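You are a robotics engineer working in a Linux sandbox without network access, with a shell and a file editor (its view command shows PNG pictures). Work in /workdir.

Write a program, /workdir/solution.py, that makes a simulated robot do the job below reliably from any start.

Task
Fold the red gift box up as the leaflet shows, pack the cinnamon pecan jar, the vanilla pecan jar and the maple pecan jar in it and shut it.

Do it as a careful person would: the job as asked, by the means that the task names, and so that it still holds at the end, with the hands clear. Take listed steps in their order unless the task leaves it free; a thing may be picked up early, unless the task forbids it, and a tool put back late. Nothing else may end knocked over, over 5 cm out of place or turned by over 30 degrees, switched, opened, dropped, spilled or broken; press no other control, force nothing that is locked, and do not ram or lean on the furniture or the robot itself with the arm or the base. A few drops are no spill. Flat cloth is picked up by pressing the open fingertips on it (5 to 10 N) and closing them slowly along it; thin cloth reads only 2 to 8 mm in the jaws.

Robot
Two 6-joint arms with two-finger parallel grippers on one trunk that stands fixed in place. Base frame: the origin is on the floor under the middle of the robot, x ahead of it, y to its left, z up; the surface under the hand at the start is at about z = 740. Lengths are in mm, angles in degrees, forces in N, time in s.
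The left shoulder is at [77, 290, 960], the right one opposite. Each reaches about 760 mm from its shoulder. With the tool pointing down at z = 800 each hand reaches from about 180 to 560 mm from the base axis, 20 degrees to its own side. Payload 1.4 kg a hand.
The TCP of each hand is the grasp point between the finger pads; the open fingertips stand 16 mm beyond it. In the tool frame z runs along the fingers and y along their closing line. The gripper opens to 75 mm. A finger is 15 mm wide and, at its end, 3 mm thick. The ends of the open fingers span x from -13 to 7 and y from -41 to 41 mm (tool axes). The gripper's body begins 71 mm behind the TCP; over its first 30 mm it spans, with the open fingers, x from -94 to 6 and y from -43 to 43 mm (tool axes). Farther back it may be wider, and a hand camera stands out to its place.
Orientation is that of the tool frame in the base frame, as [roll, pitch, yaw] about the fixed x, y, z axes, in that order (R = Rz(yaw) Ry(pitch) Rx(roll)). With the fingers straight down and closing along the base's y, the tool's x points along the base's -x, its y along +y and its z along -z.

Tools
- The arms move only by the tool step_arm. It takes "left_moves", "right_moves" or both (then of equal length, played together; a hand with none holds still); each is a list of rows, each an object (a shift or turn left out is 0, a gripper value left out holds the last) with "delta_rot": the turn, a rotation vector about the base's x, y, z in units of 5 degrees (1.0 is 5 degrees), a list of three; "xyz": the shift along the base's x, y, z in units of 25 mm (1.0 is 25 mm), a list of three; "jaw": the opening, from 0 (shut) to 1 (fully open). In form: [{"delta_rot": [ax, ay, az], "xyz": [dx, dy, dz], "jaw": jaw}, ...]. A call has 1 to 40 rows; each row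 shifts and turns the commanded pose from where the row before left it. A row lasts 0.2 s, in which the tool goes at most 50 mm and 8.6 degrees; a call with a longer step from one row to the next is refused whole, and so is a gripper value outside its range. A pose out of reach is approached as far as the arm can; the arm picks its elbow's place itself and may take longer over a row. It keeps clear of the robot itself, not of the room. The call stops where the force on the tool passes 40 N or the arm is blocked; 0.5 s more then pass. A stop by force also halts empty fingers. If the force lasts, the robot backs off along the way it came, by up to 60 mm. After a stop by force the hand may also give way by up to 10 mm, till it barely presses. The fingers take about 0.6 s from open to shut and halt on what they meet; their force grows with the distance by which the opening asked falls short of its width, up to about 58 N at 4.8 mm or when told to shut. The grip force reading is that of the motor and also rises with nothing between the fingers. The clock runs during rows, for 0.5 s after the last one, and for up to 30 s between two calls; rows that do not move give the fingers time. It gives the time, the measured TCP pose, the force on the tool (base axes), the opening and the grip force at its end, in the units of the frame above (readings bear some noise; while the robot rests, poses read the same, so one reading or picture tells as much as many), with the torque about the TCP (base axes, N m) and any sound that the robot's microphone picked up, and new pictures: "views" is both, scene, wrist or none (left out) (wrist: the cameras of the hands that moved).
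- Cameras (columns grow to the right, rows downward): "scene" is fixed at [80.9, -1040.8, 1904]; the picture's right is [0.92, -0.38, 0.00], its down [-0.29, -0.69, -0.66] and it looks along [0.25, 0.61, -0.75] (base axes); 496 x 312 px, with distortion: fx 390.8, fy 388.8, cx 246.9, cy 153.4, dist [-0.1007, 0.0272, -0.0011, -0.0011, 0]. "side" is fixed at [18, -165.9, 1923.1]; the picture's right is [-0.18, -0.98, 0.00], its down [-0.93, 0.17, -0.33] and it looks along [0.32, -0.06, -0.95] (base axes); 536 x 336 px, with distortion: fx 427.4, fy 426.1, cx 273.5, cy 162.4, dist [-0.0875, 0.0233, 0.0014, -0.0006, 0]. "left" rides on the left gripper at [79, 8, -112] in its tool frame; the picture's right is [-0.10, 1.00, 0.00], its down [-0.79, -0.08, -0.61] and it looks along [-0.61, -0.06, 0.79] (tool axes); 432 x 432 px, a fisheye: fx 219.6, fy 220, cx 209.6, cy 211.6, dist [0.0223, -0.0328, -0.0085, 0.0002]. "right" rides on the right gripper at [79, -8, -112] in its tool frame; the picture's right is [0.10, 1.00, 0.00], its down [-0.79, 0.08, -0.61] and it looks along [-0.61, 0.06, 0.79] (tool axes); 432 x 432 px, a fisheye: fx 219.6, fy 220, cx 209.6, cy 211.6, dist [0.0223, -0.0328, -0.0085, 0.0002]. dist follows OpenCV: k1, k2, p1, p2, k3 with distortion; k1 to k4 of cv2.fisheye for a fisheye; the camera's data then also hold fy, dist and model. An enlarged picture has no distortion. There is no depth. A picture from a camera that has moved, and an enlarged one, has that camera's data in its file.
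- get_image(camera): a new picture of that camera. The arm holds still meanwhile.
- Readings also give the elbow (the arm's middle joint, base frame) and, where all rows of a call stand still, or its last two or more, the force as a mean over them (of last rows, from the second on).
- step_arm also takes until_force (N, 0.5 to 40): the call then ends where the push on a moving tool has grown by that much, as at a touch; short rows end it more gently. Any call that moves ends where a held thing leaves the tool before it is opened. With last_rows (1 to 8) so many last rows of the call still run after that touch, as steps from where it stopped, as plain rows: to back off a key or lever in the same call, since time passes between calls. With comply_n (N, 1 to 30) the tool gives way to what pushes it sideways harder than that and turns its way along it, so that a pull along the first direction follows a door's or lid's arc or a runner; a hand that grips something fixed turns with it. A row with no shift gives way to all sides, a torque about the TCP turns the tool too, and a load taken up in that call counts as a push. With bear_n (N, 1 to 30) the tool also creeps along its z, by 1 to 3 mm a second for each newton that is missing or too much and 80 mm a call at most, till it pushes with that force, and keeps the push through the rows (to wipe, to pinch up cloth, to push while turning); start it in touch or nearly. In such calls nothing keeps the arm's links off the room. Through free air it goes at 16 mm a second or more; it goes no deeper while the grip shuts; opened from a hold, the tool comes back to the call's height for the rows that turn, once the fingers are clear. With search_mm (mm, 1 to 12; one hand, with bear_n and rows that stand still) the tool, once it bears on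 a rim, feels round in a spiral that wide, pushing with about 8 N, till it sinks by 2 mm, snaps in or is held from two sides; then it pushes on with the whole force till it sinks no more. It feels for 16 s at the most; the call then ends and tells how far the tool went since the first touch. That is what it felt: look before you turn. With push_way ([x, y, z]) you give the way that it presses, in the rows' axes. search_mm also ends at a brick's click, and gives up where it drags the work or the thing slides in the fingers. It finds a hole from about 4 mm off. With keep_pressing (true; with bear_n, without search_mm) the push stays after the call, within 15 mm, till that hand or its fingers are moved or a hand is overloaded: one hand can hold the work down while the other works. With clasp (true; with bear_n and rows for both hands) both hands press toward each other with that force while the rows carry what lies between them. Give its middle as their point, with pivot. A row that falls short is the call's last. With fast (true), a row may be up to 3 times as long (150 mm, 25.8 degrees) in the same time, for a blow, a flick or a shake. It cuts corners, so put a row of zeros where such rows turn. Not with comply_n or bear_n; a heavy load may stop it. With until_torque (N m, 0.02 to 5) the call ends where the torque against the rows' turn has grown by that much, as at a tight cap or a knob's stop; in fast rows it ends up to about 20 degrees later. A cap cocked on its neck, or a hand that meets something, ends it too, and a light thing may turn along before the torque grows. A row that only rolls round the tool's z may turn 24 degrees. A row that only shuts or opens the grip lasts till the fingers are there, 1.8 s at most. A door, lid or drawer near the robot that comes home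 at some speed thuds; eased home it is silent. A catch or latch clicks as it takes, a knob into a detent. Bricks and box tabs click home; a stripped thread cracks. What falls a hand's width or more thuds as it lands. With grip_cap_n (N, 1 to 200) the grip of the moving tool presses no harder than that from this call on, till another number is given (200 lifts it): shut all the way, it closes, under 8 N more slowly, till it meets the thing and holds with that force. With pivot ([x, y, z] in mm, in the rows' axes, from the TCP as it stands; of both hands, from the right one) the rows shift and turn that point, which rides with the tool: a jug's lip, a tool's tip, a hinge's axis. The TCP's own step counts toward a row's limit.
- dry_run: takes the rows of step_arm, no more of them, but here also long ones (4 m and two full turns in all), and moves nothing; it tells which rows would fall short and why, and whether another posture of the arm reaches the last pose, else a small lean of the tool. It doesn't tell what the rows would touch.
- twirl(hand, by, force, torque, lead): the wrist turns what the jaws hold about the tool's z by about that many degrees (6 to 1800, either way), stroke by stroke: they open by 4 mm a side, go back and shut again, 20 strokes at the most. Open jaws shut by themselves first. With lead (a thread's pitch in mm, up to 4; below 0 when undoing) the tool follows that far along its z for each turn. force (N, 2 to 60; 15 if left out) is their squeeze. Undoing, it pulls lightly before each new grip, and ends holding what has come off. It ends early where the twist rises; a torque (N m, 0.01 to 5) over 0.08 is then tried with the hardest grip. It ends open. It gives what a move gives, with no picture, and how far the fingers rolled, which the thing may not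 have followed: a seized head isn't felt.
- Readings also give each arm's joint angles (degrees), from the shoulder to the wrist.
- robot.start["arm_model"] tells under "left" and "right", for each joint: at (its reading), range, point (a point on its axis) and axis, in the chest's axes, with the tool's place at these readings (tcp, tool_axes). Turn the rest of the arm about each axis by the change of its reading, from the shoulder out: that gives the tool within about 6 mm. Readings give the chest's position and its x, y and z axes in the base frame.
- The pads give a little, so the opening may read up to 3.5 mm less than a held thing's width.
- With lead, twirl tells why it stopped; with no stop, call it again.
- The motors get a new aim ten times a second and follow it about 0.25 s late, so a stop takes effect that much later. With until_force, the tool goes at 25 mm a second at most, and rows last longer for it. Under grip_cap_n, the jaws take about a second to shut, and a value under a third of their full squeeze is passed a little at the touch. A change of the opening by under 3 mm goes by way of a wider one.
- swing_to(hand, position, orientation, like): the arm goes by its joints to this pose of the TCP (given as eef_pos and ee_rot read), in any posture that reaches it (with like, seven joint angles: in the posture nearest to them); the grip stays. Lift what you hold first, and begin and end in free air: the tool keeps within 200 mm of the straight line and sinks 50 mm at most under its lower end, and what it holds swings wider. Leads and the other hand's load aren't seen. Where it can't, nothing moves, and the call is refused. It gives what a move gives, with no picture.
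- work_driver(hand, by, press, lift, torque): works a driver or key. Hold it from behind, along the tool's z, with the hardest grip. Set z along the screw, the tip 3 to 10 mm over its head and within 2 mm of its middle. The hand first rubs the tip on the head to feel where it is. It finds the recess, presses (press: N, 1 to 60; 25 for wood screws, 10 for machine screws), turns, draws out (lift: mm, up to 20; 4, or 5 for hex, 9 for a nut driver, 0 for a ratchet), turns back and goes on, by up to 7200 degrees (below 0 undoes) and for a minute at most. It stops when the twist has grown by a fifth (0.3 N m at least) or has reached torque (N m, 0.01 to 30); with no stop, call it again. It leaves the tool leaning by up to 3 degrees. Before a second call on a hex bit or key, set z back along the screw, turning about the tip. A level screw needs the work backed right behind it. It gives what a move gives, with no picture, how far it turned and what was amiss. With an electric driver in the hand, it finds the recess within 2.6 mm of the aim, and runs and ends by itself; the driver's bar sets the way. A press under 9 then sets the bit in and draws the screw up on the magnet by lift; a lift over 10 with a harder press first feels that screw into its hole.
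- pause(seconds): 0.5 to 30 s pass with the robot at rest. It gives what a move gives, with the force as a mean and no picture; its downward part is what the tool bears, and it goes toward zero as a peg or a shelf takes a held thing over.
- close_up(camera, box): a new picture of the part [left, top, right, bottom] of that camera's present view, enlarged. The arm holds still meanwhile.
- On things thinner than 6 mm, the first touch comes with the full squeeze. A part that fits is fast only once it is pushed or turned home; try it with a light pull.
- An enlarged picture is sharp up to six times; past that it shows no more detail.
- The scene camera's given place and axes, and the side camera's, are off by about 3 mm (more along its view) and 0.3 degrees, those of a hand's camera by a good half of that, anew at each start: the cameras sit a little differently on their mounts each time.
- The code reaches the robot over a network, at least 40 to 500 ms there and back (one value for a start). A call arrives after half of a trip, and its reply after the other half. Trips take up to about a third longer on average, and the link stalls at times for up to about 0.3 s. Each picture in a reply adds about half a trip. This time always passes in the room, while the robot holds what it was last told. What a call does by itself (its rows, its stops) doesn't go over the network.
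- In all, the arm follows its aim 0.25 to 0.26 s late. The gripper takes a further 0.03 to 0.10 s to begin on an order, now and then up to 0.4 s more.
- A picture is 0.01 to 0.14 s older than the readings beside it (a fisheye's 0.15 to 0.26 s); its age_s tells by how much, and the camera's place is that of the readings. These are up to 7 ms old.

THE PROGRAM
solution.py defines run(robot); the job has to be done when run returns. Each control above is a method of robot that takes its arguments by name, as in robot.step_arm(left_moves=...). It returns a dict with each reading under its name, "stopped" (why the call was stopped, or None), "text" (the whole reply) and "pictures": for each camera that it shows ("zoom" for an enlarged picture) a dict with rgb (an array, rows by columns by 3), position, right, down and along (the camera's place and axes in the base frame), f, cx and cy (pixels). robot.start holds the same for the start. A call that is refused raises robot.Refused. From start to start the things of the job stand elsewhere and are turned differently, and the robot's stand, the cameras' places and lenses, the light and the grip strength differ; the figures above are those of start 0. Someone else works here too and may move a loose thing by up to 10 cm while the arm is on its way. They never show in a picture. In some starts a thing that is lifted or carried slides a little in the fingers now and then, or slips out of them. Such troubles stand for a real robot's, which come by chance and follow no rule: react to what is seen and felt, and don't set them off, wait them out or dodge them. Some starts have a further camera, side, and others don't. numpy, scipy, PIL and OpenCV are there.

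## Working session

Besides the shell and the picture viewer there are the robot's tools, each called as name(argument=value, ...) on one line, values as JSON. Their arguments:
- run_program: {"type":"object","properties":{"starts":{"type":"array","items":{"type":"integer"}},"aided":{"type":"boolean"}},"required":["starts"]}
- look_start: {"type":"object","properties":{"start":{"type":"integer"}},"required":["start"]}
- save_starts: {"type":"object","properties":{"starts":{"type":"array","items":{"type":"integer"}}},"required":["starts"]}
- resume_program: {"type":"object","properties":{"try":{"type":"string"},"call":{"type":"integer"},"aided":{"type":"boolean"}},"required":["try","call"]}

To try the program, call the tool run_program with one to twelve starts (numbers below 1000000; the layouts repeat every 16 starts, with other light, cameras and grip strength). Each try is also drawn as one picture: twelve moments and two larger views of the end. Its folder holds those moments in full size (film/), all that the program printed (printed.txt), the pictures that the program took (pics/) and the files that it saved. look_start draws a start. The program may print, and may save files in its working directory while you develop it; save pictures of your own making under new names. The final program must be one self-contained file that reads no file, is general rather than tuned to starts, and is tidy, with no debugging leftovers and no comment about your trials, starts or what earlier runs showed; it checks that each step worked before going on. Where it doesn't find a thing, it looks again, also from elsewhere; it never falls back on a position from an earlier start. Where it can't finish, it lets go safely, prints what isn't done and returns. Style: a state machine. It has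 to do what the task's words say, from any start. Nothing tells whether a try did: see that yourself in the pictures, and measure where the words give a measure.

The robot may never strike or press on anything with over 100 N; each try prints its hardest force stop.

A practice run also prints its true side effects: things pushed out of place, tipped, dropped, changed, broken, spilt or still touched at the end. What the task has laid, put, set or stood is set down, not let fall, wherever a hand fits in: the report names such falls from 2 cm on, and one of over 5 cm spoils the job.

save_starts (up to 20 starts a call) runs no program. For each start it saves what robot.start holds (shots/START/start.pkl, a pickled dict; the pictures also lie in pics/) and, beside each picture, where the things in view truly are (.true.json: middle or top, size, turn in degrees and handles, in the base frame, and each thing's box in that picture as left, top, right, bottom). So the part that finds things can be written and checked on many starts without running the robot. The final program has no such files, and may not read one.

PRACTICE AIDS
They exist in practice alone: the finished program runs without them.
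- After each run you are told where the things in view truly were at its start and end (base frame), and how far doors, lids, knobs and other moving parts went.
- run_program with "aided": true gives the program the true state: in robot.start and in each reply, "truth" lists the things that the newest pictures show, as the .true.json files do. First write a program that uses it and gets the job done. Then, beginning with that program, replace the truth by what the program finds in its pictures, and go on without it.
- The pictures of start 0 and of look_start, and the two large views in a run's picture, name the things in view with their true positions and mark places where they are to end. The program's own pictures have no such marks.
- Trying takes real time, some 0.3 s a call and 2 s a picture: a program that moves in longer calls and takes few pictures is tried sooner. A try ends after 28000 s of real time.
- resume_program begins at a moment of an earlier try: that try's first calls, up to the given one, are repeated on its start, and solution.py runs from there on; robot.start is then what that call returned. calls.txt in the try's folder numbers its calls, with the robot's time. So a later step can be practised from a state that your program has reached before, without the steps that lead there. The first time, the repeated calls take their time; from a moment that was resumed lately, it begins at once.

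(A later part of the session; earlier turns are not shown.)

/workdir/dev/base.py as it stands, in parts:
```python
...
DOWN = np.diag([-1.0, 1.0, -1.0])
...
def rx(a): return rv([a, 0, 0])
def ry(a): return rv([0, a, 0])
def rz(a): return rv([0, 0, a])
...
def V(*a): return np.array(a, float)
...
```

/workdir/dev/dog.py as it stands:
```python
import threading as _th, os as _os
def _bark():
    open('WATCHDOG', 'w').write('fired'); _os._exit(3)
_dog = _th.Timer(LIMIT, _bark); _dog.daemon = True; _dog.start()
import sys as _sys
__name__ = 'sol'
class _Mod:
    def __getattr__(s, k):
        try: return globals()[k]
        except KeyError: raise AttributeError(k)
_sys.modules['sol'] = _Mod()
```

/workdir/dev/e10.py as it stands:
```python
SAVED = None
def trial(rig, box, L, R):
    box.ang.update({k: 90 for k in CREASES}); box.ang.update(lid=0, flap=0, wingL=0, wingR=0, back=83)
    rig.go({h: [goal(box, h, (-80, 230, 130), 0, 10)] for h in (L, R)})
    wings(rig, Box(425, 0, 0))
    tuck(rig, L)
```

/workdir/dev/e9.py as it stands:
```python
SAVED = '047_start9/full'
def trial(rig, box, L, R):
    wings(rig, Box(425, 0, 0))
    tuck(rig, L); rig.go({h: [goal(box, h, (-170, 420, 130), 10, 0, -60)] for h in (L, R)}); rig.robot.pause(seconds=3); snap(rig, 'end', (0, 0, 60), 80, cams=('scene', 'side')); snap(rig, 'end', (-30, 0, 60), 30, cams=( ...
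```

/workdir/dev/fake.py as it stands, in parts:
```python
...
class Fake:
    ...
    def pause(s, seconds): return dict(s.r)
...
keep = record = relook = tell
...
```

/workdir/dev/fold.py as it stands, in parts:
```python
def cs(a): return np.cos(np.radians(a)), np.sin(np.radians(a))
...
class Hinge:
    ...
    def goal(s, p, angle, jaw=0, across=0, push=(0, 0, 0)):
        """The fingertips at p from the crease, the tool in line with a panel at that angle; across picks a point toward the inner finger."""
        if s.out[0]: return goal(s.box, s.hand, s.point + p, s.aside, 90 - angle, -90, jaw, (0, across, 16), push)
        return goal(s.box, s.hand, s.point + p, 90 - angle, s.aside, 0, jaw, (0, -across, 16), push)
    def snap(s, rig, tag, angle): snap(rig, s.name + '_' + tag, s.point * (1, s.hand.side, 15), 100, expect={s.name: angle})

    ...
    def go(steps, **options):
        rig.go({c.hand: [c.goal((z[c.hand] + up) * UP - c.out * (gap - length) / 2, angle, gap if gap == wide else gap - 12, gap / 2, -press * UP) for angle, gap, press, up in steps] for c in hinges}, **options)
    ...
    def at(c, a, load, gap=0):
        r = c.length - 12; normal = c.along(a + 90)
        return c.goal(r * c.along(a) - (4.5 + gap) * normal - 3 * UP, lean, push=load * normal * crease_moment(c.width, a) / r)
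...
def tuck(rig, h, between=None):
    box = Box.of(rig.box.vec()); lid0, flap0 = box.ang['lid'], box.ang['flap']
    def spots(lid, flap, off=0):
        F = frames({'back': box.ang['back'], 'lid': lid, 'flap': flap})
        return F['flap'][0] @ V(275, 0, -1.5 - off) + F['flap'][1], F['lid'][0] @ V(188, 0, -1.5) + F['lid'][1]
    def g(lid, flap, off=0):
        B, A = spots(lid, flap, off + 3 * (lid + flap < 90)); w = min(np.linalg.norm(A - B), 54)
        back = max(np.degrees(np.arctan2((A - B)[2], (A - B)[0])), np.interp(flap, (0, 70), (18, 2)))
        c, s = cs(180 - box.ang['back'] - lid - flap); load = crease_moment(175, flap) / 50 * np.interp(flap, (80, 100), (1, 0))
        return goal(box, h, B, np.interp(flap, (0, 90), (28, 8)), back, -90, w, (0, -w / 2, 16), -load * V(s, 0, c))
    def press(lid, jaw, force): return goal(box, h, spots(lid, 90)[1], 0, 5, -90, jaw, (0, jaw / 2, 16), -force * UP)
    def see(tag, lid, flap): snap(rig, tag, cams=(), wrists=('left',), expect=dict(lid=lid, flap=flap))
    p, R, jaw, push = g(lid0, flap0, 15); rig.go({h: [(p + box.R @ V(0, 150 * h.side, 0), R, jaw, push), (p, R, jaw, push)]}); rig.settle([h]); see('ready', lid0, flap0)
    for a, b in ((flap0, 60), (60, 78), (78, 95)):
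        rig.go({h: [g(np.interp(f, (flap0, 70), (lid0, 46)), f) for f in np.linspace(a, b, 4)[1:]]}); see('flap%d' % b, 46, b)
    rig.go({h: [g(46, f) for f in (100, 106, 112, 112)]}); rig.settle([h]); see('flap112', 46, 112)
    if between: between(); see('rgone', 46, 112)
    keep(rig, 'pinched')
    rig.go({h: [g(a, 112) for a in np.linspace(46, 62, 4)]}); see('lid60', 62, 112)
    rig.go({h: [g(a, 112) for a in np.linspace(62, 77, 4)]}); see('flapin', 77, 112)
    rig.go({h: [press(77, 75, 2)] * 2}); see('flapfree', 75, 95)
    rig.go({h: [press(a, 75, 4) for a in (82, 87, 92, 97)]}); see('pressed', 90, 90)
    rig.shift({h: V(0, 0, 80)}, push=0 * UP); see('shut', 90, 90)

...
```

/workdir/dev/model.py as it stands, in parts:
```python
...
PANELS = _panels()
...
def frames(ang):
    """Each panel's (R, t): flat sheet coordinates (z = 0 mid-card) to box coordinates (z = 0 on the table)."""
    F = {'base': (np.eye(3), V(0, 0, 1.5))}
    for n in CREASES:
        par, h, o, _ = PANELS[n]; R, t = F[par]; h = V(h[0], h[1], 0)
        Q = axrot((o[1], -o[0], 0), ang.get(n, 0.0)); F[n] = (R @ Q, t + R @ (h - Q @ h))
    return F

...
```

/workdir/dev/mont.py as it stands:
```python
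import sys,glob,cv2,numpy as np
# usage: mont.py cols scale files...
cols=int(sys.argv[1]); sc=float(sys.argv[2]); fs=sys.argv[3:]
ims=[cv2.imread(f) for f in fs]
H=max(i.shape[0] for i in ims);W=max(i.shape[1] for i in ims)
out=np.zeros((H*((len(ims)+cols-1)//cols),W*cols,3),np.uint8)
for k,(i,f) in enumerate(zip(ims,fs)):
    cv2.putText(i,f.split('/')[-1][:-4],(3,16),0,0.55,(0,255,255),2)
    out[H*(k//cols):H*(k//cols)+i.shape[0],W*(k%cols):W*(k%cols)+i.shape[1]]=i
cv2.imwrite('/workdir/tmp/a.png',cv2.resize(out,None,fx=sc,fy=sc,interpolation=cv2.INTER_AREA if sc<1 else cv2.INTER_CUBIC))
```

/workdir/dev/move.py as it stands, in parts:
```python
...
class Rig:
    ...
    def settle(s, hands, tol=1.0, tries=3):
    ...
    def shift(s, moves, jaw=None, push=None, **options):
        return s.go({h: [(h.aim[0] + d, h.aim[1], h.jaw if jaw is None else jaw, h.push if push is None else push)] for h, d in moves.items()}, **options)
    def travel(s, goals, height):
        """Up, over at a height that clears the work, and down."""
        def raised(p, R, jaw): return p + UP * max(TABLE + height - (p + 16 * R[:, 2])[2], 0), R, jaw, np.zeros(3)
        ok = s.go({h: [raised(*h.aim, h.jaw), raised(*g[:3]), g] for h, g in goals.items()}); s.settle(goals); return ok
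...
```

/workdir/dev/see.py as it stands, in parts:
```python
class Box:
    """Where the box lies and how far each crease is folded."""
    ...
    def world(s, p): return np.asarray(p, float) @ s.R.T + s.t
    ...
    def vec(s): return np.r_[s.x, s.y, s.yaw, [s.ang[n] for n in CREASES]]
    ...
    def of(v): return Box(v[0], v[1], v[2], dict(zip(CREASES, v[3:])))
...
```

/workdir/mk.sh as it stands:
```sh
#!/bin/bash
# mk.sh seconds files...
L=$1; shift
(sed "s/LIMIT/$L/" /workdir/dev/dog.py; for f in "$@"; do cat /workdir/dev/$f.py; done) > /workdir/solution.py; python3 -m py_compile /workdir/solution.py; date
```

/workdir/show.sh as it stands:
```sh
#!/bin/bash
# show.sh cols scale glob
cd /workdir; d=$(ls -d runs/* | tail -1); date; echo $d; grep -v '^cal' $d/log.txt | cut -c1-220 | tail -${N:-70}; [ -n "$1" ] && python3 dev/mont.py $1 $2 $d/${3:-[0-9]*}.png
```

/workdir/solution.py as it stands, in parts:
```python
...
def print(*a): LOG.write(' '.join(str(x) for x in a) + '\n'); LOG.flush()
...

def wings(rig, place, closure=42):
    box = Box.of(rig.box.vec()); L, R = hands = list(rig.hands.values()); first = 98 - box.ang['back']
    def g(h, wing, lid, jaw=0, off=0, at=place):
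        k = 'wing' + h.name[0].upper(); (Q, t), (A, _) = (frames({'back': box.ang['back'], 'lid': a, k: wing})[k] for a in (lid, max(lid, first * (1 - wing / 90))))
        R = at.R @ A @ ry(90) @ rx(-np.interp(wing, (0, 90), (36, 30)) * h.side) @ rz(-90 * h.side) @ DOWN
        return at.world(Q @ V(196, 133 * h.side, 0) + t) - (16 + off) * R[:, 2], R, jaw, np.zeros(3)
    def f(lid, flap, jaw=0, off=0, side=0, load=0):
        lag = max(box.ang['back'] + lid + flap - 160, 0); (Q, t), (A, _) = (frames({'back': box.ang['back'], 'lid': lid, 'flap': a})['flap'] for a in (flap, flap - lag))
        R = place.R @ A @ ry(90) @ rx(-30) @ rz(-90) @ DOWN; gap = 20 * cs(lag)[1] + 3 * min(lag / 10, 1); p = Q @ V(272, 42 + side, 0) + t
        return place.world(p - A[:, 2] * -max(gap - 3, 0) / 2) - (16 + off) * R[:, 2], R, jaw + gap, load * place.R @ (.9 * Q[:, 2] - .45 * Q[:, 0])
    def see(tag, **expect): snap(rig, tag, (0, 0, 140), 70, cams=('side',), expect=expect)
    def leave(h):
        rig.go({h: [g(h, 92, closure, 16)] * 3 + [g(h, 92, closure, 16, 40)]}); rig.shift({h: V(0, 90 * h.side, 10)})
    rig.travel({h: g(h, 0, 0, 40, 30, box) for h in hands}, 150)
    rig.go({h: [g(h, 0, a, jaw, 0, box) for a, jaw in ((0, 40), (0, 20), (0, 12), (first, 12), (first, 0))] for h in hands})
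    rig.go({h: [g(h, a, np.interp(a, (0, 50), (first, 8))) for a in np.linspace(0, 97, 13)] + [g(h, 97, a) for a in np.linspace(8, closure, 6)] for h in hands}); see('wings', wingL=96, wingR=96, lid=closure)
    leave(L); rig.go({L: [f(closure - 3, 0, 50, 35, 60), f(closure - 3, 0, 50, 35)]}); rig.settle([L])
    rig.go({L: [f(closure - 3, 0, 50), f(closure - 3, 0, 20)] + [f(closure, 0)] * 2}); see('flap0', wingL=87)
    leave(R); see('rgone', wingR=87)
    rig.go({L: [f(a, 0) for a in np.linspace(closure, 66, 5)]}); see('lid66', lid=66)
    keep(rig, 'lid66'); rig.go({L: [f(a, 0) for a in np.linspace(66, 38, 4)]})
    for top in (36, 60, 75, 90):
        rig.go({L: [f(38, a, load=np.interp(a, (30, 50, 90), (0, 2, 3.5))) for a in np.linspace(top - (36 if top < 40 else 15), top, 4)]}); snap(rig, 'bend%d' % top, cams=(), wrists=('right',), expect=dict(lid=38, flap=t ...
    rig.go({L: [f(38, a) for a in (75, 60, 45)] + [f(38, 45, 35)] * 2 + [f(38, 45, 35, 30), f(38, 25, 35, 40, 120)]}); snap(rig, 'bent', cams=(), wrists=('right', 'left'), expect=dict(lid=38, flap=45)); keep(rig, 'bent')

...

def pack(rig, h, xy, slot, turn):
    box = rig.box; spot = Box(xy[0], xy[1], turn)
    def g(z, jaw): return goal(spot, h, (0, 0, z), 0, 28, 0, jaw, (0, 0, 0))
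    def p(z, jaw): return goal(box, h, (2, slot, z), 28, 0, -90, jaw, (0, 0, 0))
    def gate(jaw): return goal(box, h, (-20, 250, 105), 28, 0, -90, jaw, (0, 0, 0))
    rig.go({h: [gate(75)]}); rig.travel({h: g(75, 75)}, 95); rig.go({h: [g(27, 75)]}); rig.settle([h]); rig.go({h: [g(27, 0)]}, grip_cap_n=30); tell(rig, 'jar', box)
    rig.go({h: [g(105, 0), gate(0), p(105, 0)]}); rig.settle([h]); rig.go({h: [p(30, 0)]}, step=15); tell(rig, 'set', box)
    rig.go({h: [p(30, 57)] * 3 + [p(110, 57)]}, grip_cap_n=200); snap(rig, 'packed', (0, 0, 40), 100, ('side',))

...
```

View /workdir/tmp/a.png

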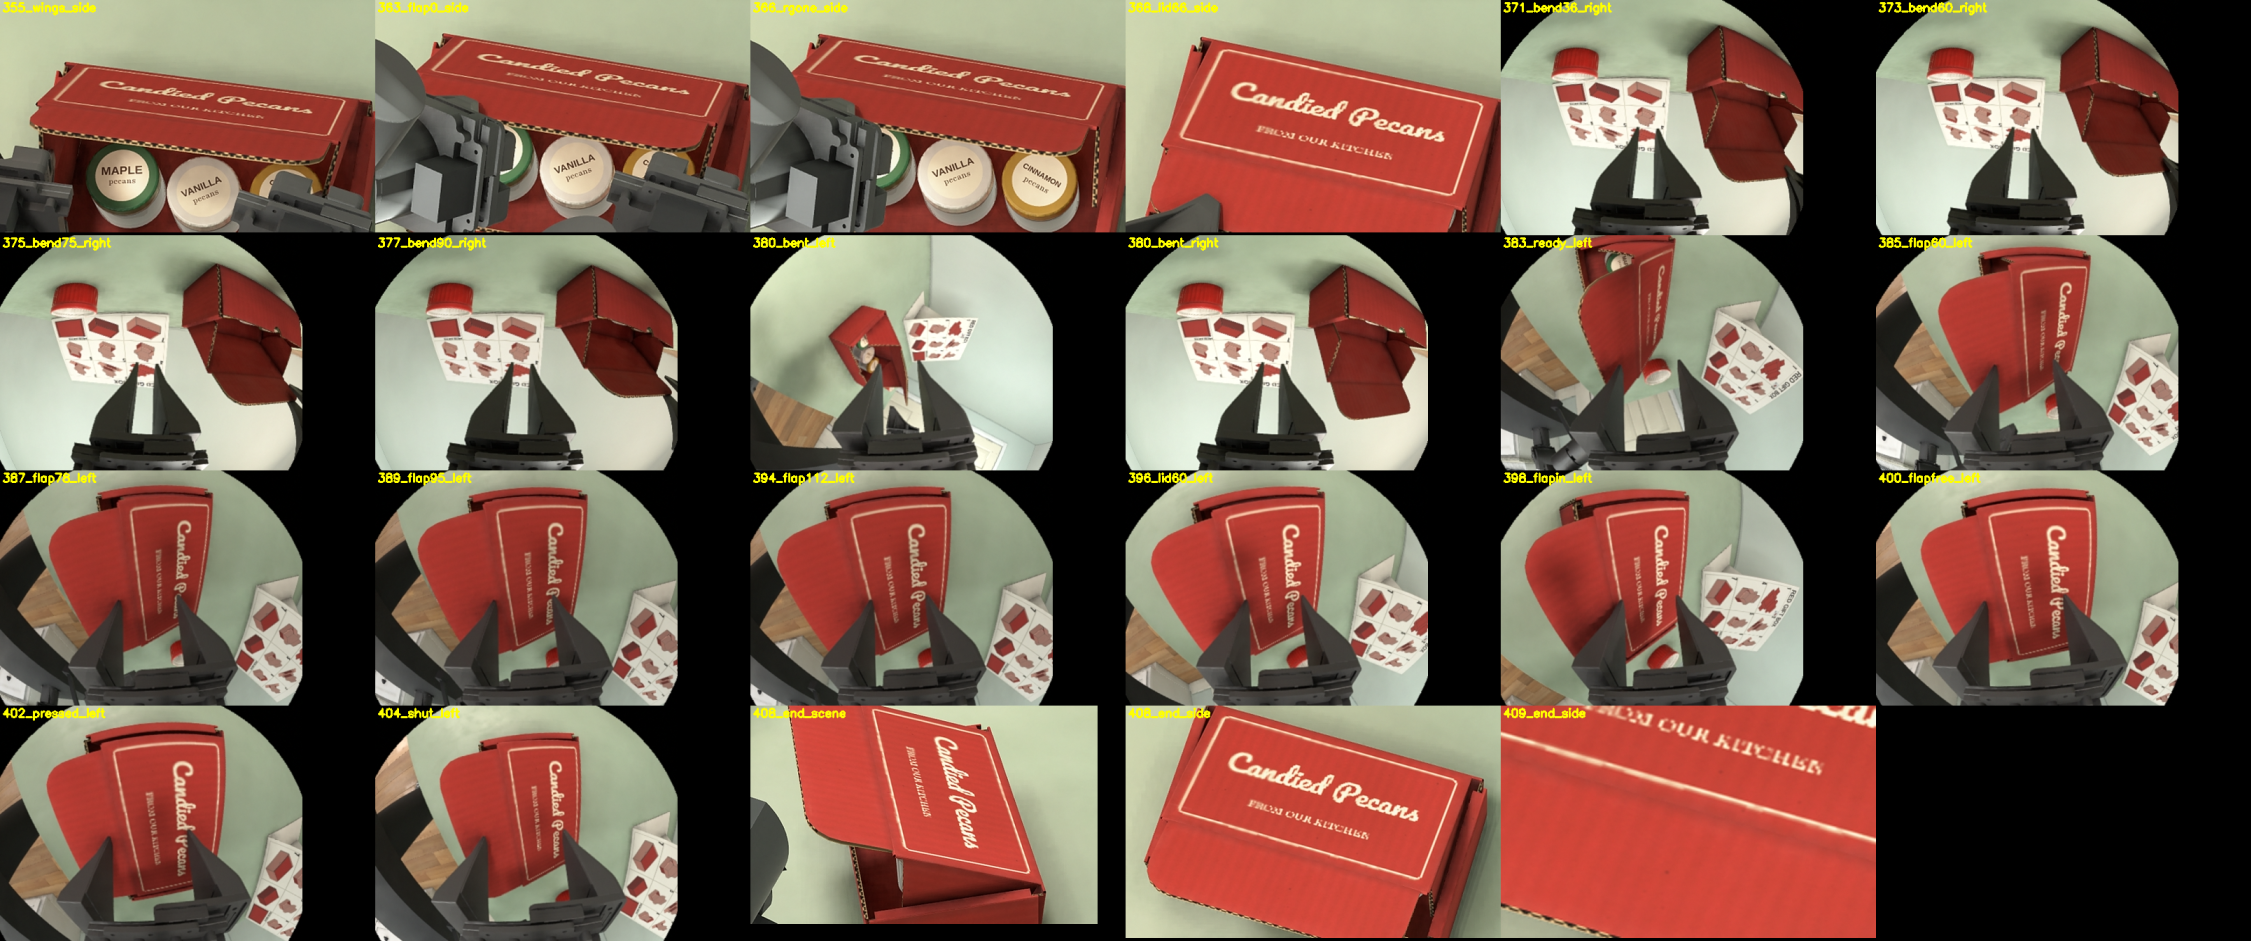

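```bash
cd /workdir; cut -c1-200 runs/050_start9/log.txt | sed 's/ \(bear\|fear\|inner\|outer\|top\)[LR]=[0-9]*//g' | head -50; python3 - <<'E'
s=open('/workdir/runs/050_start9/solution.py').read()
print(s[s.index('def wings('):s.index('def pack(')]); print(s[s.index('SAVED ='):])
E
```

```text
   squeezed | l 68,61,140 e 8,8,2 F -2,15,4 o13 | r 59,-66,137 e 0,-13,-1 F -5,-13,6 o13
# 359 squeezed t 596.1 box 407 12 743 6 1 back=83 flap=3 wingL=44 wingR=99
   left | l 50,158,136 e -1,-1,-2 F -4,-1,0 o64 | r 53,-159,141 e 1,1,2 F -5,1,0 o64
# 361 left t 599.1 box 398 19 741 17 0 wingL=24 wingR=57
KEEP squeezed 361
   pinned | l 87,138,136 e -1,0,-3 F -1,0,0 o64 | r -6,-135,6 e -1,-33,-34 F -3,-2,9 o9
   flap0 | l 70,46,213 e 0,1,0 F -1,3,1 o2 | r -6,-135,6 e -1,-33,-34 F -1,-2,8 o9
# 379 flap0 t 621.9 box 403 22 741 15 0 back=83 flap=13 front=87 lid=5 wingL=33 wingR=57
   flaptop | l 59,43,181 e 0,-2,5 F -1,1,4 o2 | r -7,-137,6 e 0,-33,-34 F -1,-2,7 o9
# 381 flaptop t 625.4 box 418 24 741 11 0 flap=86 lid=4 wingL=33 wingR=57
   flaprest | l 39,163,228 e -1,0,-1 F 2,-1,1 o29 | r -13,-136,6 e 2,-33,-34 F -1,-3,8 o9
# 384 flaprest t 630.4 box 424 25 741 9 0 back=83 flap=44 front=87 wingL=33 wingR=57
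KEEP flap 384
   flap63 | l -10,2,161 e 5,2,4 F -1,-1,5 o70 | r -14,-136,6 e 4,-33,-34 F -1,-3,8 o9
# 390 flap63 t 639.0 box 424 25 741 9 0 flap=96 front=87 lid=12 wingL=33 wingR=56
   flap95 | l -3,0,130 e 11,0,6 F -2,-1,4 o56 | r -14,-136,6 e 4,-33,-34 F 1,-3,8 o9
# 392 flap95 t 641.6 box 424 25 741 9 0 back=83 flap=134 front=87 lid=10 wingR=56
   flap108 | l -11,2,111 e -2,2,-1 F 2,-5,0 o50 | r -14,-136,6 e 4,-33,-34 F 0,-4,8 o9
# 394 flap108 t 644.2 box 429 25 741 11 0 back=83 flap=109 front=87 lid=1
   flapin | l -25,3,81 e 0,2,-1 F 1,-4,0 o50 | r -23,-135,6 e 2,-33,-34 F 0,-3,8 o9
# 396 flapin t 646.5 box 429 25 741 11 0 back=83 flap=72 front=87 lid=3
   flapfree | l -41,3,90 e 0,1,-2 F -2,4,1 o75 | r -24,-135,6 e 2,-33,-34 F 0,-3,8 o9
# 398 flapfree t 648.8 box 423 25 741 12 0 back=83 flap=72 front=85 lid=3
   pressed | l -42,2,62 e -1,0,-2 F 0,0,1 o75 | r -20,-136,6 e 2,-33,-34 F 0,-3,8 o9
# 400 pressed t 651.0 box 423 25 741 12 0 back=83 front=85 lid=3
   shut | l -28,62,143 e 1,1,-1 F 2,-4,0 o75 | r -20,-136,6 e 2,-33,-34 F 0,-3,8 o9
# 402 shut t 653.0 box 423 25 741 12 0 flap=62 lid=2 wingL=33
   end | l -37,271,144 e -1,4,-1 F 2,-2,0 o75 | r -161,-278,100 e 0,-1,0 F 3,-2,-1 o9
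# 406 end t 655.8 box 423 25 741 12 0 wingL=33 wingR=56
def wings(rig, place):
    box = Box.of(rig.box.vec()); L, R = hands = list(rig.hands.values()); first = 98 - box.ang['back']
    def g(h, wing, lid, jaw=0, off=0, at=place):
        k = 'wing' + h.name[0].upper(); (Q, t), (A, _) = (frames({'back': box.ang['back'], 'lid': a, k: wing})[k] for a in (lid, max(lid, first * (1 - wing / 90))))
        R = at.R @ A @ ry(90) @ rx(-np.interp(wing, (0, 90), (36, 30)) * h.side) @ rz(-90 * h.side) @ DOWN
        return at.world(Q @ V(196, 133 * h.side, 0) + t) - (16 + off) * R[:, 2], R, jaw, np.zeros(3)
    rig.travel({h: g(h, 0, 0, 40, 30, box) for h in hands}, 150)
    rig.go({h: [g(h, 0, a, jaw, 0, box) for a, jaw in ((0, 40), (0, 20), (0, 12), (first, 12), (first, 0))] for h in hands})
    rig.go({h: [g(h, a, np.interp(a, (0, 50), (first, 8))) for a in list(np.linspace(0, 100, 13)) + [80, 60]] + [g(h, 55, 6, 30)] * 3 + [g(h, 55, 6, 30, 45)] for h in hands})
    snap(rig, 'creased', (50, 0, 140), 80, cams=('side',), expect=dict(wingL=50, wingR=50, lid=2))
    if 'FAKE' in globals(): rig.box.x = place.x

def squeeze(rig, top=166):
    box = rig.box; hands = list(rig.hands.values()); lid = 90 - box.ang['back']
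    def g(h, wing, force=0, off=0, gap=0):
        F = frames({'back': box.ang['back'], 'lid': lid, 'wingL': wing}); p = F['wingL'][0] @ V(194, 132, -1.5 - 3 * (wing < 115)) + F['wingL'][1]
        w = (F['lid'][0] @ V(194, 0, -1.5) + F['lid'][1])[0] - p[0] + np.interp(wing, (100, 130), (18, 0)) + gap
        return goal(box, h, p + V(-gap, off, 0), 57, 0, -90, w, (0, -w / 2, 16), V(0, -force, 0))
    rig.go({h: [g(h, 50, 0, 45)] for h in hands}); rig.settle(hands)
    rig.go({h: [g(h, a, np.interp(a, (50, 100, 140), (0, 2, 0))) for a in np.linspace(50, top, 14)] + [g(h, top)] * 2 for h in hands}); snap(rig, 'squeezed', (50, 0, 140), 80, cams=('side',), expect=dict(wingL=top, wingR=top, lid=lid))
    rig.go({h: [g(h, a, gap=5) for a in np.linspace(top, 100, 6)] + [g(h, 100, 0, 70, 5)] for h in hands}); snap(rig, 'left', (50, 0, 140), 80, cams=('side',), expect=dict(wingL=88, wingR=88))

def crease_flap(rig, h, top=100):
    box = rig.box; lid0 = box.ang['lid']; first = 14 + 90 - box.ang['back'] - lid0
    def g(lid, flap, jaw=0, off=0, tilt=None):
        Q, t = frames({'back': box.ang['back'], 'lid': lid, 'flap': flap})['flap']; lean = box.ang['back'] - 90 + lid + max(flap, first)
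        return goal(box, h, Q @ V(270 + off, 45 + off / 2, 0) + t, 0, lean, -90, jaw, push=V(crease_moment(175, flap) / 110 * (jaw == 0), 0, 0))
    def sideways(go):
        p, R, jaw, push = go; Rn = R @ ry(TILT); return p + 16 * (R - Rn)[:, 2], Rn, jaw, push
    def run(path): rig.go({h: [sideways(v) for v in path]})
    run([g(lid0, 0, 40, 35)]); rig.settle([h]); run([g(lid0, 0, 40), g(lid0, 0, 20), g(lid0, first, 10), g(lid0, first)]); snap(rig, 'flap0', (50, 0, 190), 60, cams=('side',), expect=dict(flap=first))
    run([g(a, f) for a, f in zip(np.linspace(lid0, -10, 11), np.linspace(first, top, 11))]); snap(rig, 'flaptop', (50, 0, 190), 60, cams=('side',), expect=dict(flap=top, lid=-10))
    run([g(a, f) for a, f in zip(np.linspace(-10, 0, 6), np.linspace(top, 54, 6))] + [g(0, 54, 30)] * 3 + [g(0, 54, 30, 40)]); rig.shift({h: V(0, 100 * h.side, 0)}); snap(rig, 'flaprest', (50, 0, 190), 60, cams=('side',), expect=dict(flap=50, lid=0))
TILT = -30

def pin(rig, h):
    def g(y, z): return goal(rig.box, h, (-5, y, z), 48, 5, 0, 10, (0, -5, 16))
    rig.go({h: [g(125, 71)]}); rig.settle([h]); rig.go({h: [g(98.5, 71)]}); rig.settle([h]); rig.land([h], 3, 22); tell(rig, 'pinned', rig.box)

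def tuck(rig, h):
    box = Box.of(rig.box.vec()); lid0, flap0 = box.ang['lid'], box.ang['flap']
    def spots(lid, flap, off=0):
        F = frames({'back': box.ang['back'], 'lid': lid, 'flap': flap})
        return F['flap'][0] @ V(272, 0, -1.5 - off) + F['flap'][1], F['lid'][0] @ V(191, 0, -1.5) + F['lid'][1]
    def g(lid, flap, off=0):
        B, A = spots(lid, flap, off + 2 * (lid + flap < 90)); w = min(np.linalg.norm(A - B), 70, 10 + 1.5 * max(lid, 0))
        back = np.degrees(np.arctan2((A - B)[2], (A - B)[0])) if flap > 95 else 21
        c, s = cs(180 - box.ang['back'] - lid - flap); load = (flap - flap0) * 3.5 / 40 * np.interp(flap, (95, 106), (1, 0))
        return goal(box, h, B, np.interp(lid, (0, 45), (20, 0)), back, -90, w, (0, -w / 2, 16), -load * V(s, 0, c))
    def press(lid, jaw, force): return goal(box, h, spots(lid, 90)[1], 0, 5, -90, jaw, (0, jaw / 2, 16), -force * UP)
    def see(tag, lid, flap): snap(rig, tag, (-30, -30, 105), 50, ('side',), expect=dict(lid=lid, flap=flap))
    p, R, jaw, push = g(lid0, flap0, 12); rig.go({h: [(p + box.R @ V(0, 150 * h.side, 0), R, jaw, push), (p, R, jaw, push)]}); rig.settle([h])
    rig.go({h: [g(a, f) for a, f in zip(np.linspace(lid0, 48, 7), np.linspace(flap0, flap0 + 13, 7))]}); see('flap63', 48, 63)
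    rig.go({h: [g(a, f) for a, f in zip(np.linspace(48, 52, 6), np.linspace(flap0 + 16, 95, 6))]}); see('flap95', 52, 95)
    rig.go({h: [g(52, f) for f in (100, 104, 108, 108)]}); see('flap108', 52, 108)
    rig.go({h: [g(a, 108) for a in (58, 64, 69, 74)]}); see('flapin', 74, 108)
    rig.go({h: [press(74, 75, 2)] * 2}); see('flapfree', 68, 105)
    rig.go({h: [press(a, 75, 4) for a in (80, 86, 92, 97)]}); see('pressed', 90, 90)
    rig.shift({h: V(0, 60 * h.side, 80)}, push=0 * UP); see('shut', 90, 90)


SAVED = '049_start9/creased'
def trial(rig, box, L, R):
    squeeze(rig); keep(rig, 'squeezed'); pin(rig, R); crease_flap(rig, L); keep(rig, 'flap')
    tuck(rig, L); rig.shift({R: V(-100, -200, 60), L: V(-50, 200, 0)}, push=0 * UP); rig.robot.pause(seconds=3); snap(rig, 'end', (0, 0, 60), 80, cams=('scene', 'side'))
```

```bash
cd /workdir && python3 - <<'E'
s=open('dev/fold.py').read()
a=s.index('def wings('); b=s.index('def tuck(')
s=s[:a]+'''def crease_flap(rig, h, holder, top=128, rest=66):
    box = Box.of(rig.box.vec()); back, lid0 = box.ang['back'], box.ang['lid']; first = 104 - back - lid0
    def g(lid, flap, jaw=0, off=0, side=0, load=0):
        (Q, t), (A, _) = (frames({'back': back, 'lid': lid, 'flap': a})['flap'] for a in (flap, max(flap, first)))
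        R = box.R @ A @ ry(90) @ rx(-30) @ rz(-90) @ DOWN; c, s = cs(back + lid)
        return box.world(Q @ V(270, 20 + side, 0) + t) - (16 + off) * R[:, 2], R, jaw, load * box.R @ V(s, 0, -c)
    def wall(jaw, off): return goal(box, holder, (-15 - off, 100, 54 + off), 0, 40, 0, jaw)
    def see(tag, lid, flap): snap(rig, tag, (60, 0, 170), 60, cams=('side',), expect=dict(lid=lid, flap=flap))
    rig.go({h: [g(lid0, 0, 44, 35, 100), g(lid0, 0, 44, 35)], holder: [wall(36, 40), wall(36, 25)]}); rig.settle([h, holder])
    rig.go({h: [g(lid0, 0, 44), g(lid0, 0, 20), g(lid0, first, 10), g(lid0, first)], holder: [wall(36, 0), wall(6, 0)]}); see('flap0', lid0, first)
    arc = [(np.interp(f, (first, 60, top), (lid0, 0, 170 - back - top)), f) for f in np.linspace(first, top, 12)]
    rig.go({h: [g(a, f, load=f / 60) for a, f in arc]}); see('flaptop', *arc[-1])
    rig.go({h: [g(a, f) for a, f in zip(np.linspace(arc[-1][0], 14, 6), np.interp(range(6), (0, 4), (top, rest + 3)))] + [g(8, rest, 30)] * 3 + [g(8, rest, 30, 35), g(8, rest - 30, 30, 45, 130)],
            holder: [wall(6, 0)] * 7 + [wall(30, 0)] * 2 + [wall(30, 40)]}); see('flaprest', 0, rest)

def wings(rig, place, closure=66):
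    box = Box.of(rig.box.vec()); L, R = hands = list(rig.hands.values()); first = 98 - box.ang['back']; lid0 = box.ang['lid']
    def g(h, wing, lid, jaw=0, off=0, at=place, load=0):
        k = 'wing' + h.name[0].upper(); (Q, t), (A, _) = (frames({'back': box.ang['back'], 'lid': a, k: wing})[k] for a in (lid, np.clip(lid, first * (1 - wing / 90), 25)))
        lean = np.interp(wing, (50, 90), (0, 28)); gap = lean / 2.6
        R = at.R @ A @ ry(90 + lean) @ rx(-36 * h.side) @ rz(-90 * h.side) @ DOWN
        return at.world(Q @ V(200, 127 * h.side, max(gap - 3, 0) / 2) + t) - (16 + off) * R[:, 2], R, max(jaw, gap), load * at.R @ Q[:, 2]
    def see(tag, **expect): snap(rig, tag, (0, 0, 140), 70, cams=('side',), expect=expect)
    rig.travel({h: g(h, 0, lid0, 40, 30, box) for h in hands}, 150)
    rig.go({h: [g(h, 0, a, jaw, 0, box) for a, jaw in ((lid0, 40), (lid0, 20), (lid0, 12), (first, 12), (first, 0))] for h in hands})
    rig.go({h: [g(h, a, np.interp(a, (0, 50), (first, 8)), load=np.interp(a, (60, 90), (0, 2))) for a in np.linspace(0, 100, 13)] for h in hands}); rig.settle(hands, 2); see('twisted', wingL=100, wingR=100, lid=8)
    rig.go({h: [g(h, 100, a, load=2) for a in np.linspace(8, 40, 5)] for h in hands}); see('wings40', lid=40)
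    rig.go({h: [g(h, 96, a, load=1) for a in np.linspace(45, closure, 4)] for h in hands}); see('wings', wingL=96, wingR=96, lid=closure)
    rig.go({h: [g(h, 90, closure - 8, 16)] * 3 + [g(h, 90, closure - 8, 16, 50)] for h in hands}); rig.shift({h: V(0, 90 * h.side, 10) for h in hands}); see('free', wingL=87, wingR=87, lid=40)

'''+s[b:]
s=s.replace("((flap0, 60), (60, 78), (78, 95))","((flap0, 80), (80, 95))").replace("np.interp(f, (flap0, 70), (lid0, 46))","np.interp(f, (flap0, 80), (lid0, 46))")
open('dev/fold.py','w').write(s)
open('dev/e9.py','w').write('''SAVED = '047_start9/full'
def trial(rig, box, L, R):
    crease_flap(rig, L, R); keep(rig, 'flap'); wings(rig, Box(420, 0, 0)); keep(rig, 'wings')
    tuck(rig, L); rig.go({h: [goal(box, h, (-170, 420, 130), 10, 0, -60)] for h in (L, R)}); rig.robot.pause(seconds=3); snap(rig, 'end', (0, 0, 60), 80, cams=('scene', 'side')); snap(rig, 'end', (-30, 0, 60), 30, cams=('side',))
''')
E
sed -i 's/    wings(rig, Box(425, 0, 0))/    crease_flap(rig, L, R); wings(rig, Box(425, 0, 0))/' dev/e10.py;  ./mk.sh 600 base model see move exp fold e10 && python3 dev/fake.py 425 0 0 | tail -22 && ./mk.sh 600 base model see move exp fold e9
```

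```text
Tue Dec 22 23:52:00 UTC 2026
flap0          t=8  | l:finger-flap 0 z-12..16, r:finger-outerR 0 z-7..16, r:finger-topR 0 z-10..11, r:finger-innerR 0 z-7..16, r:finger-fearR 1 z-1..16
flaptop        t=12 hands=13(hand/arm) | l:finger-flap 0 z-12..16, r:finger-outerR 0 z-7..16, r:finger-topR 0 z-10..11, r:finger-innerR 0 z-7..16, r:finger-fearR 1 z-1..16
flaprest       t=16 hands=11(hand/arm) | 
twisted        t=28  | l:finger-flap 0 z-25..-18, l:finger-wingL 0 z4..16, r:finger-flap 0 z-25..-18, r:finger-wingR 0 z4..16
wings40        t=30  | l:finger-flap 0 z-32..-10, l:finger-wingL 0 z4..16, r:finger-flap 0 z-32..-10, r:finger-wingR 0 z4..16
wings          t=32  | l:finger-lid 0 z-14..-10, l:finger-flap 0 z-27..-18, l:finger-topL 4 z7..7, l:finger-innerL 4 z10..10, l:finger-wingL 0 z-10..16, r:finger-lid 0 z-14..-10, r:finger-flap 0 z-27..-18, r:finger-topR 4 z7..7, r:finger-innerR 4 z10..10, r:finger-wingR 0 z-10..16
free           t=35  | 
ready          t=40  | 
flap80         t=41  | l:finger-lid 0 z10..16, l:finger-flap 0 z13..16
flap95         t=43  | l:finger-lid 0 z10..16, l:finger-flap 0 z13..16
flap112        t=44  | l:finger-lid 0 z13..16, l:finger-flap 0 z13..16
lid60          t=46  | l:finger-lid 0 z13..16, l:finger-flap 0 z13..16
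flapin         t=47  | l:finger-front 4 z-1..-1, l:finger-lid 0 z13..16, l:finger-flap 0 z13..16
flapfree       t=49  | l:finger-lid 0 z11..16
pressed        t=51  | l:finger-lid 0 z7..13
shut           t=52  | 
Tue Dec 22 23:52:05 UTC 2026
```

```bash
cd /workdir && cat > tmp/wopt.py <<'E'
import itertools
for f in 'base model see move'.split(): exec(open('/workdir/dev/%s.py'%f).read())
OUT = np.array([(6.5,16),(-7,16),(-38.5,-21),(-54.5,-37),(-70.5,-46),(-91.5,-52),(-91.5,-62),(6.5,-62)], float)
f2=np.array([(x,z) for x in np.arange(-91,7,1.5) for z in np.arange(-62,16.1,1.5) if cv2.pointPolygonTest(OUT.astype('f4'),(x,z),False)>=0]); th=np.interp(-f2[:,1],(-16,12,54),(3,8.5,25))
def pen(u,v,tilt,lean,wing,lid,flap,lidtool,lead=0):
    ang={'back':84,'lid':lid,'wingL':wing,'flap':flap}; F=frames(ang); Q,t=F['wingL']; A=frames({'back':84,'lid':lidtool,'wingL':wing+lead})['wingL'][0]
    gap=lean/2.6; R=A@ry(90+lean)@rx(-tilt)@rz(-90)@DOWN; p=Q@V(121.7+u,92+v,max(gap-3,0)/2)+t-16*R[:,2]
    P=np.concatenate([np.c_[f2[:,0],s*(gap/2+th),f2[:,1]] for s in (1,-1)])@R.T+p; o=[]
    for n in ('flap','lid'):
        q=(P-F[n][1])@F[n][0]; poly=np.array(PANELS[n][3]); hw=poly[poly[:,1]>0]; hw=hw[np.argsort(hw[:,0])]
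        m=(np.abs(q[:,2])<2)&(q[:,0]>hw[0,0])&(q[:,0]<hw[-1,0]); o.append(round((np.interp(q[m,0],hw[:,0],hw[:,1])-q[m,1]).max()) if m.any() else -99)
    return o
for u,v,tilt,lean in [(78,35,36,28),(76,44,36,28),(76,44,45,28),(76,44,45,15),(76,44,45,38),(76,44,55,28),(72,46,50,0),(82,30,45,38)]:
    print(u,v,tilt,lean,[[pen(u,v,tilt,lean,w,l,f,lt) for w,l,lt in ((98,8,8),(96,30,20),(90,60,25))] for f in (60,80)])
E
python3 tmp/wopt.py
```

```text
78 35 36 28 [[[-3, -99], [-1, -99], [0, -41]], [[2, -99], [3, -99], [2, -41]]]
76 44 36 28 [[[-5, -99], [-3, -99], [-2, -99]], [[-1, -99], [0, -99], [-1, -99]]]
76 44 45 28 [[[-10, -99], [-5, -99], [-3, -99]], [[-2, -99], [-1, -99], [-1, -99]]]
76 44 45 15 [[[-1, -99], [2, -99], [3, -99]], [[2, -99], [3, -99], [2, -99]]]
76 44 45 38 [[[-18, -99], [-12, -99], [-7, -99]], [[-6, -99], [-5, -99], [-3, -99]]]
76 44 55 28 [[[-99, -99], [-10, -99], [-4, -99]], [[-6, -99], [-3, -99], [-1, -99]]]
72 46 50 0 [[[5, -99], [13, -99], [13, -99]], [[8, -99], [10, -99], [9, -99]]]
82 30 45 38 [[[-7, -99], [-4, -99], [0, -99]], [[0, -99], [2, -99], [4, -99]]]
```

```bash
cd /workdir && sed -i 's/V(200, 127 \* h.side/V(198, 133 * h.side/; s/rx(-36 \* h.side)/rx(-40 * h.side)/; s/(50, 90), (0, 28))/(50, 90), (0, 31))/; s/V(270, 20 + side/V(270, 40 + side/; s/closure=66/closure=62/' dev/fold.py;  ./mk.sh 600 base model see move exp fold e10 && python3 dev/fake.py 425 0 0 | tail -22 | cut -c1-200 | head -8 && ./mk.sh 600 base model see move exp fold e9
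```

```text
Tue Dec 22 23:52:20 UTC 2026
flap0          t=8  | l:finger-flap 0 z-12..16, r:finger-outerR 0 z-7..16, r:finger-topR 0 z-10..11, r:finger-innerR 0 z-7..16, r:finger-fearR 1 z-1..16
flaptop        t=12  | l:finger-flap 0 z-12..16, r:finger-outerR 0 z-7..16, r:finger-topR 0 z-10..11, r:finger-innerR 0 z-7..16, r:finger-fearR 1 z-1..16
flaprest       t=16  | 
twisted        t=28  | l:finger-flap 4 z-14..-14, l:finger-wingL 0 z4..16, r:finger-flap 4 z-14..-14, r:finger-wingR 0 z4..16
wings40        t=30  | l:finger-flap 0 z-32..-18, l:finger-wingL 0 z4..16, r:finger-flap 0 z-32..-18, r:finger-wingR 0 z4..16
wings          t=32  | l:finger-flap 0 z-36..-25, l:finger-topL 3 z4..4, l:finger-innerL 4 z7..7, l:finger-wingL 0 z-1..16, r:finger-flap 0 z-36..-25, r:finger-topR 3 z4..4, r:finger-innerR 4 z7..7, r
free           t=35 beam=24(lcamera) joint=5(r2) | 
ready          t=40 joint=5(r2) | 
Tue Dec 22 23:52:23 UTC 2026
```

resume_program(try="047_start9", call=348, aided=true)

```text
start 9: the program ran to its end; ended at 634 s after 38 calls; force stops 1, the hardest at 50 N; side effects: gift box left dust is still touched; gift box flap is still touched; picture: runs/055_start9/film.png
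truly, at the start (base frame, mm): red gift box middle [388.0, 30.0, 741.0], turned -82.0 degrees; cinnamon pecan jar middle [518.0, 240.0, 761.0], turned -59.0 degrees; red gift box inside top [392.0, 31.0, 743.0], turned -82.0 degrees; vanilla pecan jar middle [604.0, 217.0, 761.0], turned 11.0 degrees; maple pecan jar middle [361.0, -273.0, 761.0], turned -90.0 degrees; red gift box right front ear middle [319.0, -106.0, 741.0], turned to -0.0 degrees (shut 90.0, open 0.0); red gift box right outer wall middle [407.0, -104.0, 741.0], turned to -0.0 degrees (shut 90.0, open 0.0); red gift box front wall middle [300.0, 18.0, 741.0], turned to 0.0 degrees (shut 90.0, open 0.0); red gift box right wall top middle [412.0, -140.0, 741.0], turned to 0.0 degrees (shut 90.0, open 0.0); red gift box right inner wall middle [417.0, -175.0, 741.0], turned to 0.0 degrees (shut 90.0, open 0.0); red gift box right back ear middle [492.0, -81.0, 741.0], turned to 0.0 degrees (shut 90.0, open 0.0); large flame ring middle [355.0, 380.0, 749.0], turned -81.0 degrees; red gift box back wall middle [476.0, 43.0, 741.0], turned to -0.0 degrees (shut 90.0, open 0.0); red gift box left front ear middle [284.0, 142.0, 741.0], turned to -0.0 degrees (shut 90.0, open 0.0); red gift box left outer wall middle [369.0, 165.0, 741.0], turned to -0.0 degrees (shut 90.0, open 0.0); red gift box right lid wing middle [579.0, -60.0, 741.0], turned to 0.0 degrees (shut 90.0, open 0.0)
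truly, at the end (base frame, mm): red gift box middle [425.0, -98.0, 741.0], turned -91.0 degrees; cinnamon pecan jar middle [426.0, -151.0, 764.0], turned -109.0 degrees; vanilla pecan jar middle [424.0, -96.0, 764.0], turned -59.0 degrees; maple pecan jar middle [425.0, -42.0, 764.0], turned -79.0 degrees; red gift box left lid wing middle [453.0, 2.0, 852.0], turned to 70.2 degrees (shut 90.0, open 0.0); red gift box left wall top middle [427.0, 3.0, 807.0], turned to 87.9 degrees (shut 90.0, open 0.0); red gift box right wall top middle [424.0, -198.0, 807.0], turned to 81.4 degrees (shut 90.0, open 0.0); red gift box right lid wing middle [450.0, -195.0, 852.0], turned to 78.1 degrees (shut 90.0, open 0.0); red gift box right front ear middle [391.0, -197.0, 774.0], turned to 89.5 degrees (shut 90.0, open 0.0); red gift box tuck flap middle [430.0, -98.0, 901.0], turned to 93.6 degrees (shut 90.0, open 0.0); red gift box right inner wall middle [424.0, -194.0, 776.0], turned to 97.9 degrees (shut 90.0, open 0.0); red gift box left front ear middle [394.0, 3.0, 774.0], turned to 89.4 degrees (shut 90.0, open 0.0); red gift box right outer wall middle [424.0, -201.0, 774.0], turned to 89.6 degrees (shut 90.0, open 0.0); red gift box left inner wall middle [427.0, -1.0, 775.0], turned to 91.5 degrees (shut 90.0, open 0.0); red gift box left outer wall middle [427.0, 6.0, 774.0], turned to 89.4 degrees (shut 90.0, open 0.0); red gift box left back ear middle [462.0, 2.0, 775.0], turned to 89.5 degrees (shut 90.0, open 0.0)
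truly, parts that move: red gift box right front ear turns from 90 (shut) to 0 (open) degrees: -0 at the start, -0 to 89.5 on the way, 89.5 at the end; red gift box right outer wall turns from 90 (shut) to 0 (open) degrees: -0 at the start, -0 to 89.7 on the way, 89.6 at the end; red gift box front wall turns from 90 (shut) to 0 (open) degrees: 0 at the start, 0 to 87.4 on the way, 87.3 at the end; red gift box right wall top turns from 90 (shut) to 0 (open) degrees: 0 at the start, 0 to 81.4 on the way, 81.4 at the end; red gift box right inner wall turns from 90 (shut) to 0 (open) degrees: 0 at the start, 0 to 99.4 on the way, 97.9 at the end; red gift box right back ear turns from 90 (shut) to 0 (open) degrees: 0 at the start, 0 to 89.8 on the way, 89.7 at the end; red gift box back wall turns from 90 (shut) to 0 (open) degrees: -0 at the start, -0 to 83.1 on the way, 82.9 at the end; red gift box left front ear turns from 90 (shut) to 0 (open) degrees: -0 at the start, -0 to 89.5 on the way, 89.4 at the end
```

```bash
cd /workdir && ./show.sh 6 0.6 | sed 's/ \(bear\|fear\|inner\|outer\|top\)[LR]=[0-9]*//g'
```

```text
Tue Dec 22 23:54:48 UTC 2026
runs/055_start9
   flap0 | l 70,39,212 e -1,-1,0 F -4,3,1 o2 | r -14,-100,54 e 1,0,0 F -1,0,2 o9
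# 353 flap0 t 577.7 box 438 -4 742 -1 0 back=83 flap=16 front=87 lid=2
   flaptop | l 109,39,161 e 2,-3,14 F -3,-2,5 o2 | r -14,-97,55 e 2,1,1 F -1,2,0 o8
# 355 flaptop t 582.3 box 443 -3 742 -4 0 back=82 flap=118 front=87 lid=-28
   flaprest | l 1,194,236 e 2,0,-1 F -3,0,-2 o30 | r -54,-101,94 e 2,2,0 F 1,1,0 o29
# 357 flaprest t 587.5 box 440 -3 741 -2 0 back=82 flap=62 front=87 lid=2
KEEP flap 357
   twisted | l 4,82,145 e 3,-2,3 F -1,0,4 o12 | r 9,-74,145 e 2,3,3 F -1,-1,6 o12
# 366 twisted t 607.6 box 415 -1 742 1 0 flap=62 lid=3 wingL=104 wingR=105
   wings40 | l -3,77,117 e 1,-5,8 F -2,0,5 o11 | r -5,-75,119 e 2,5,10 F 0,-1,4 o11
# 368 wings40 t 610.0 box 415 -1 741 1 0 flap=62 lid=31 wingL=103 wingR=107
   > 369 stopped in row 4 (left hand): the held thing left the tool
   wings | l -16,82,78 e -1,-3,1 F 0,2,3 o11 | r -18,-79,79 e -1,3,2 F -1,1,3 o11
# 371 wings t 613.3 box 423 -2 741 1 0 front=87 wingL=72 wingR=72
   free | l -61,201,122 e -1,1,2 F 2,-1,-1 o16 | r -65,-195,122 e 1,-1,2 F 1,0,-1 o16
# 374 free t 617.5 box 423 -2 741 1 0 wingL=72 wingR=71
KEEP wings 374
   ready | l -14,1,172 e -1,1,-1 F 4,-2,3 o54
# 379 ready t 626.4 box 424 -96 741 0 0 flap=70 lid=19 wingL=72 wingR=71
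   flap80 | l -13,98,147 e 4,4,14 F -8,5,23 o54
# 381 flap80 t 628.3 box 425 -98 741 0 0 flap=99 lid=21 wingL=71 wingR=72
   flap95 | l -16,102,143 e -4,6,19 F -8,1,26 o53
# 383 flap95 t 630.2 box 425 -98 742 0 0 flap=101 lid=22 wingL=70 wingR=75
   > 385 stopped in row 1 (left hand): the force on the tool passed its limit at 50 N (the readings are from after the stop)
TROUBLE stopped in row 1 (left hand): the force on the tool passed its limit at 50 N (the readings are from after the stop); the commanded pose is now the measured one
   trouble | l -22,109,143 e 0,0,0 F -4,3,10 o51
# 386 trouble t 633.5 box 425 -98 741 -1 0 flap=93 wingL=70 wingR=78
KEEP trouble 386
```

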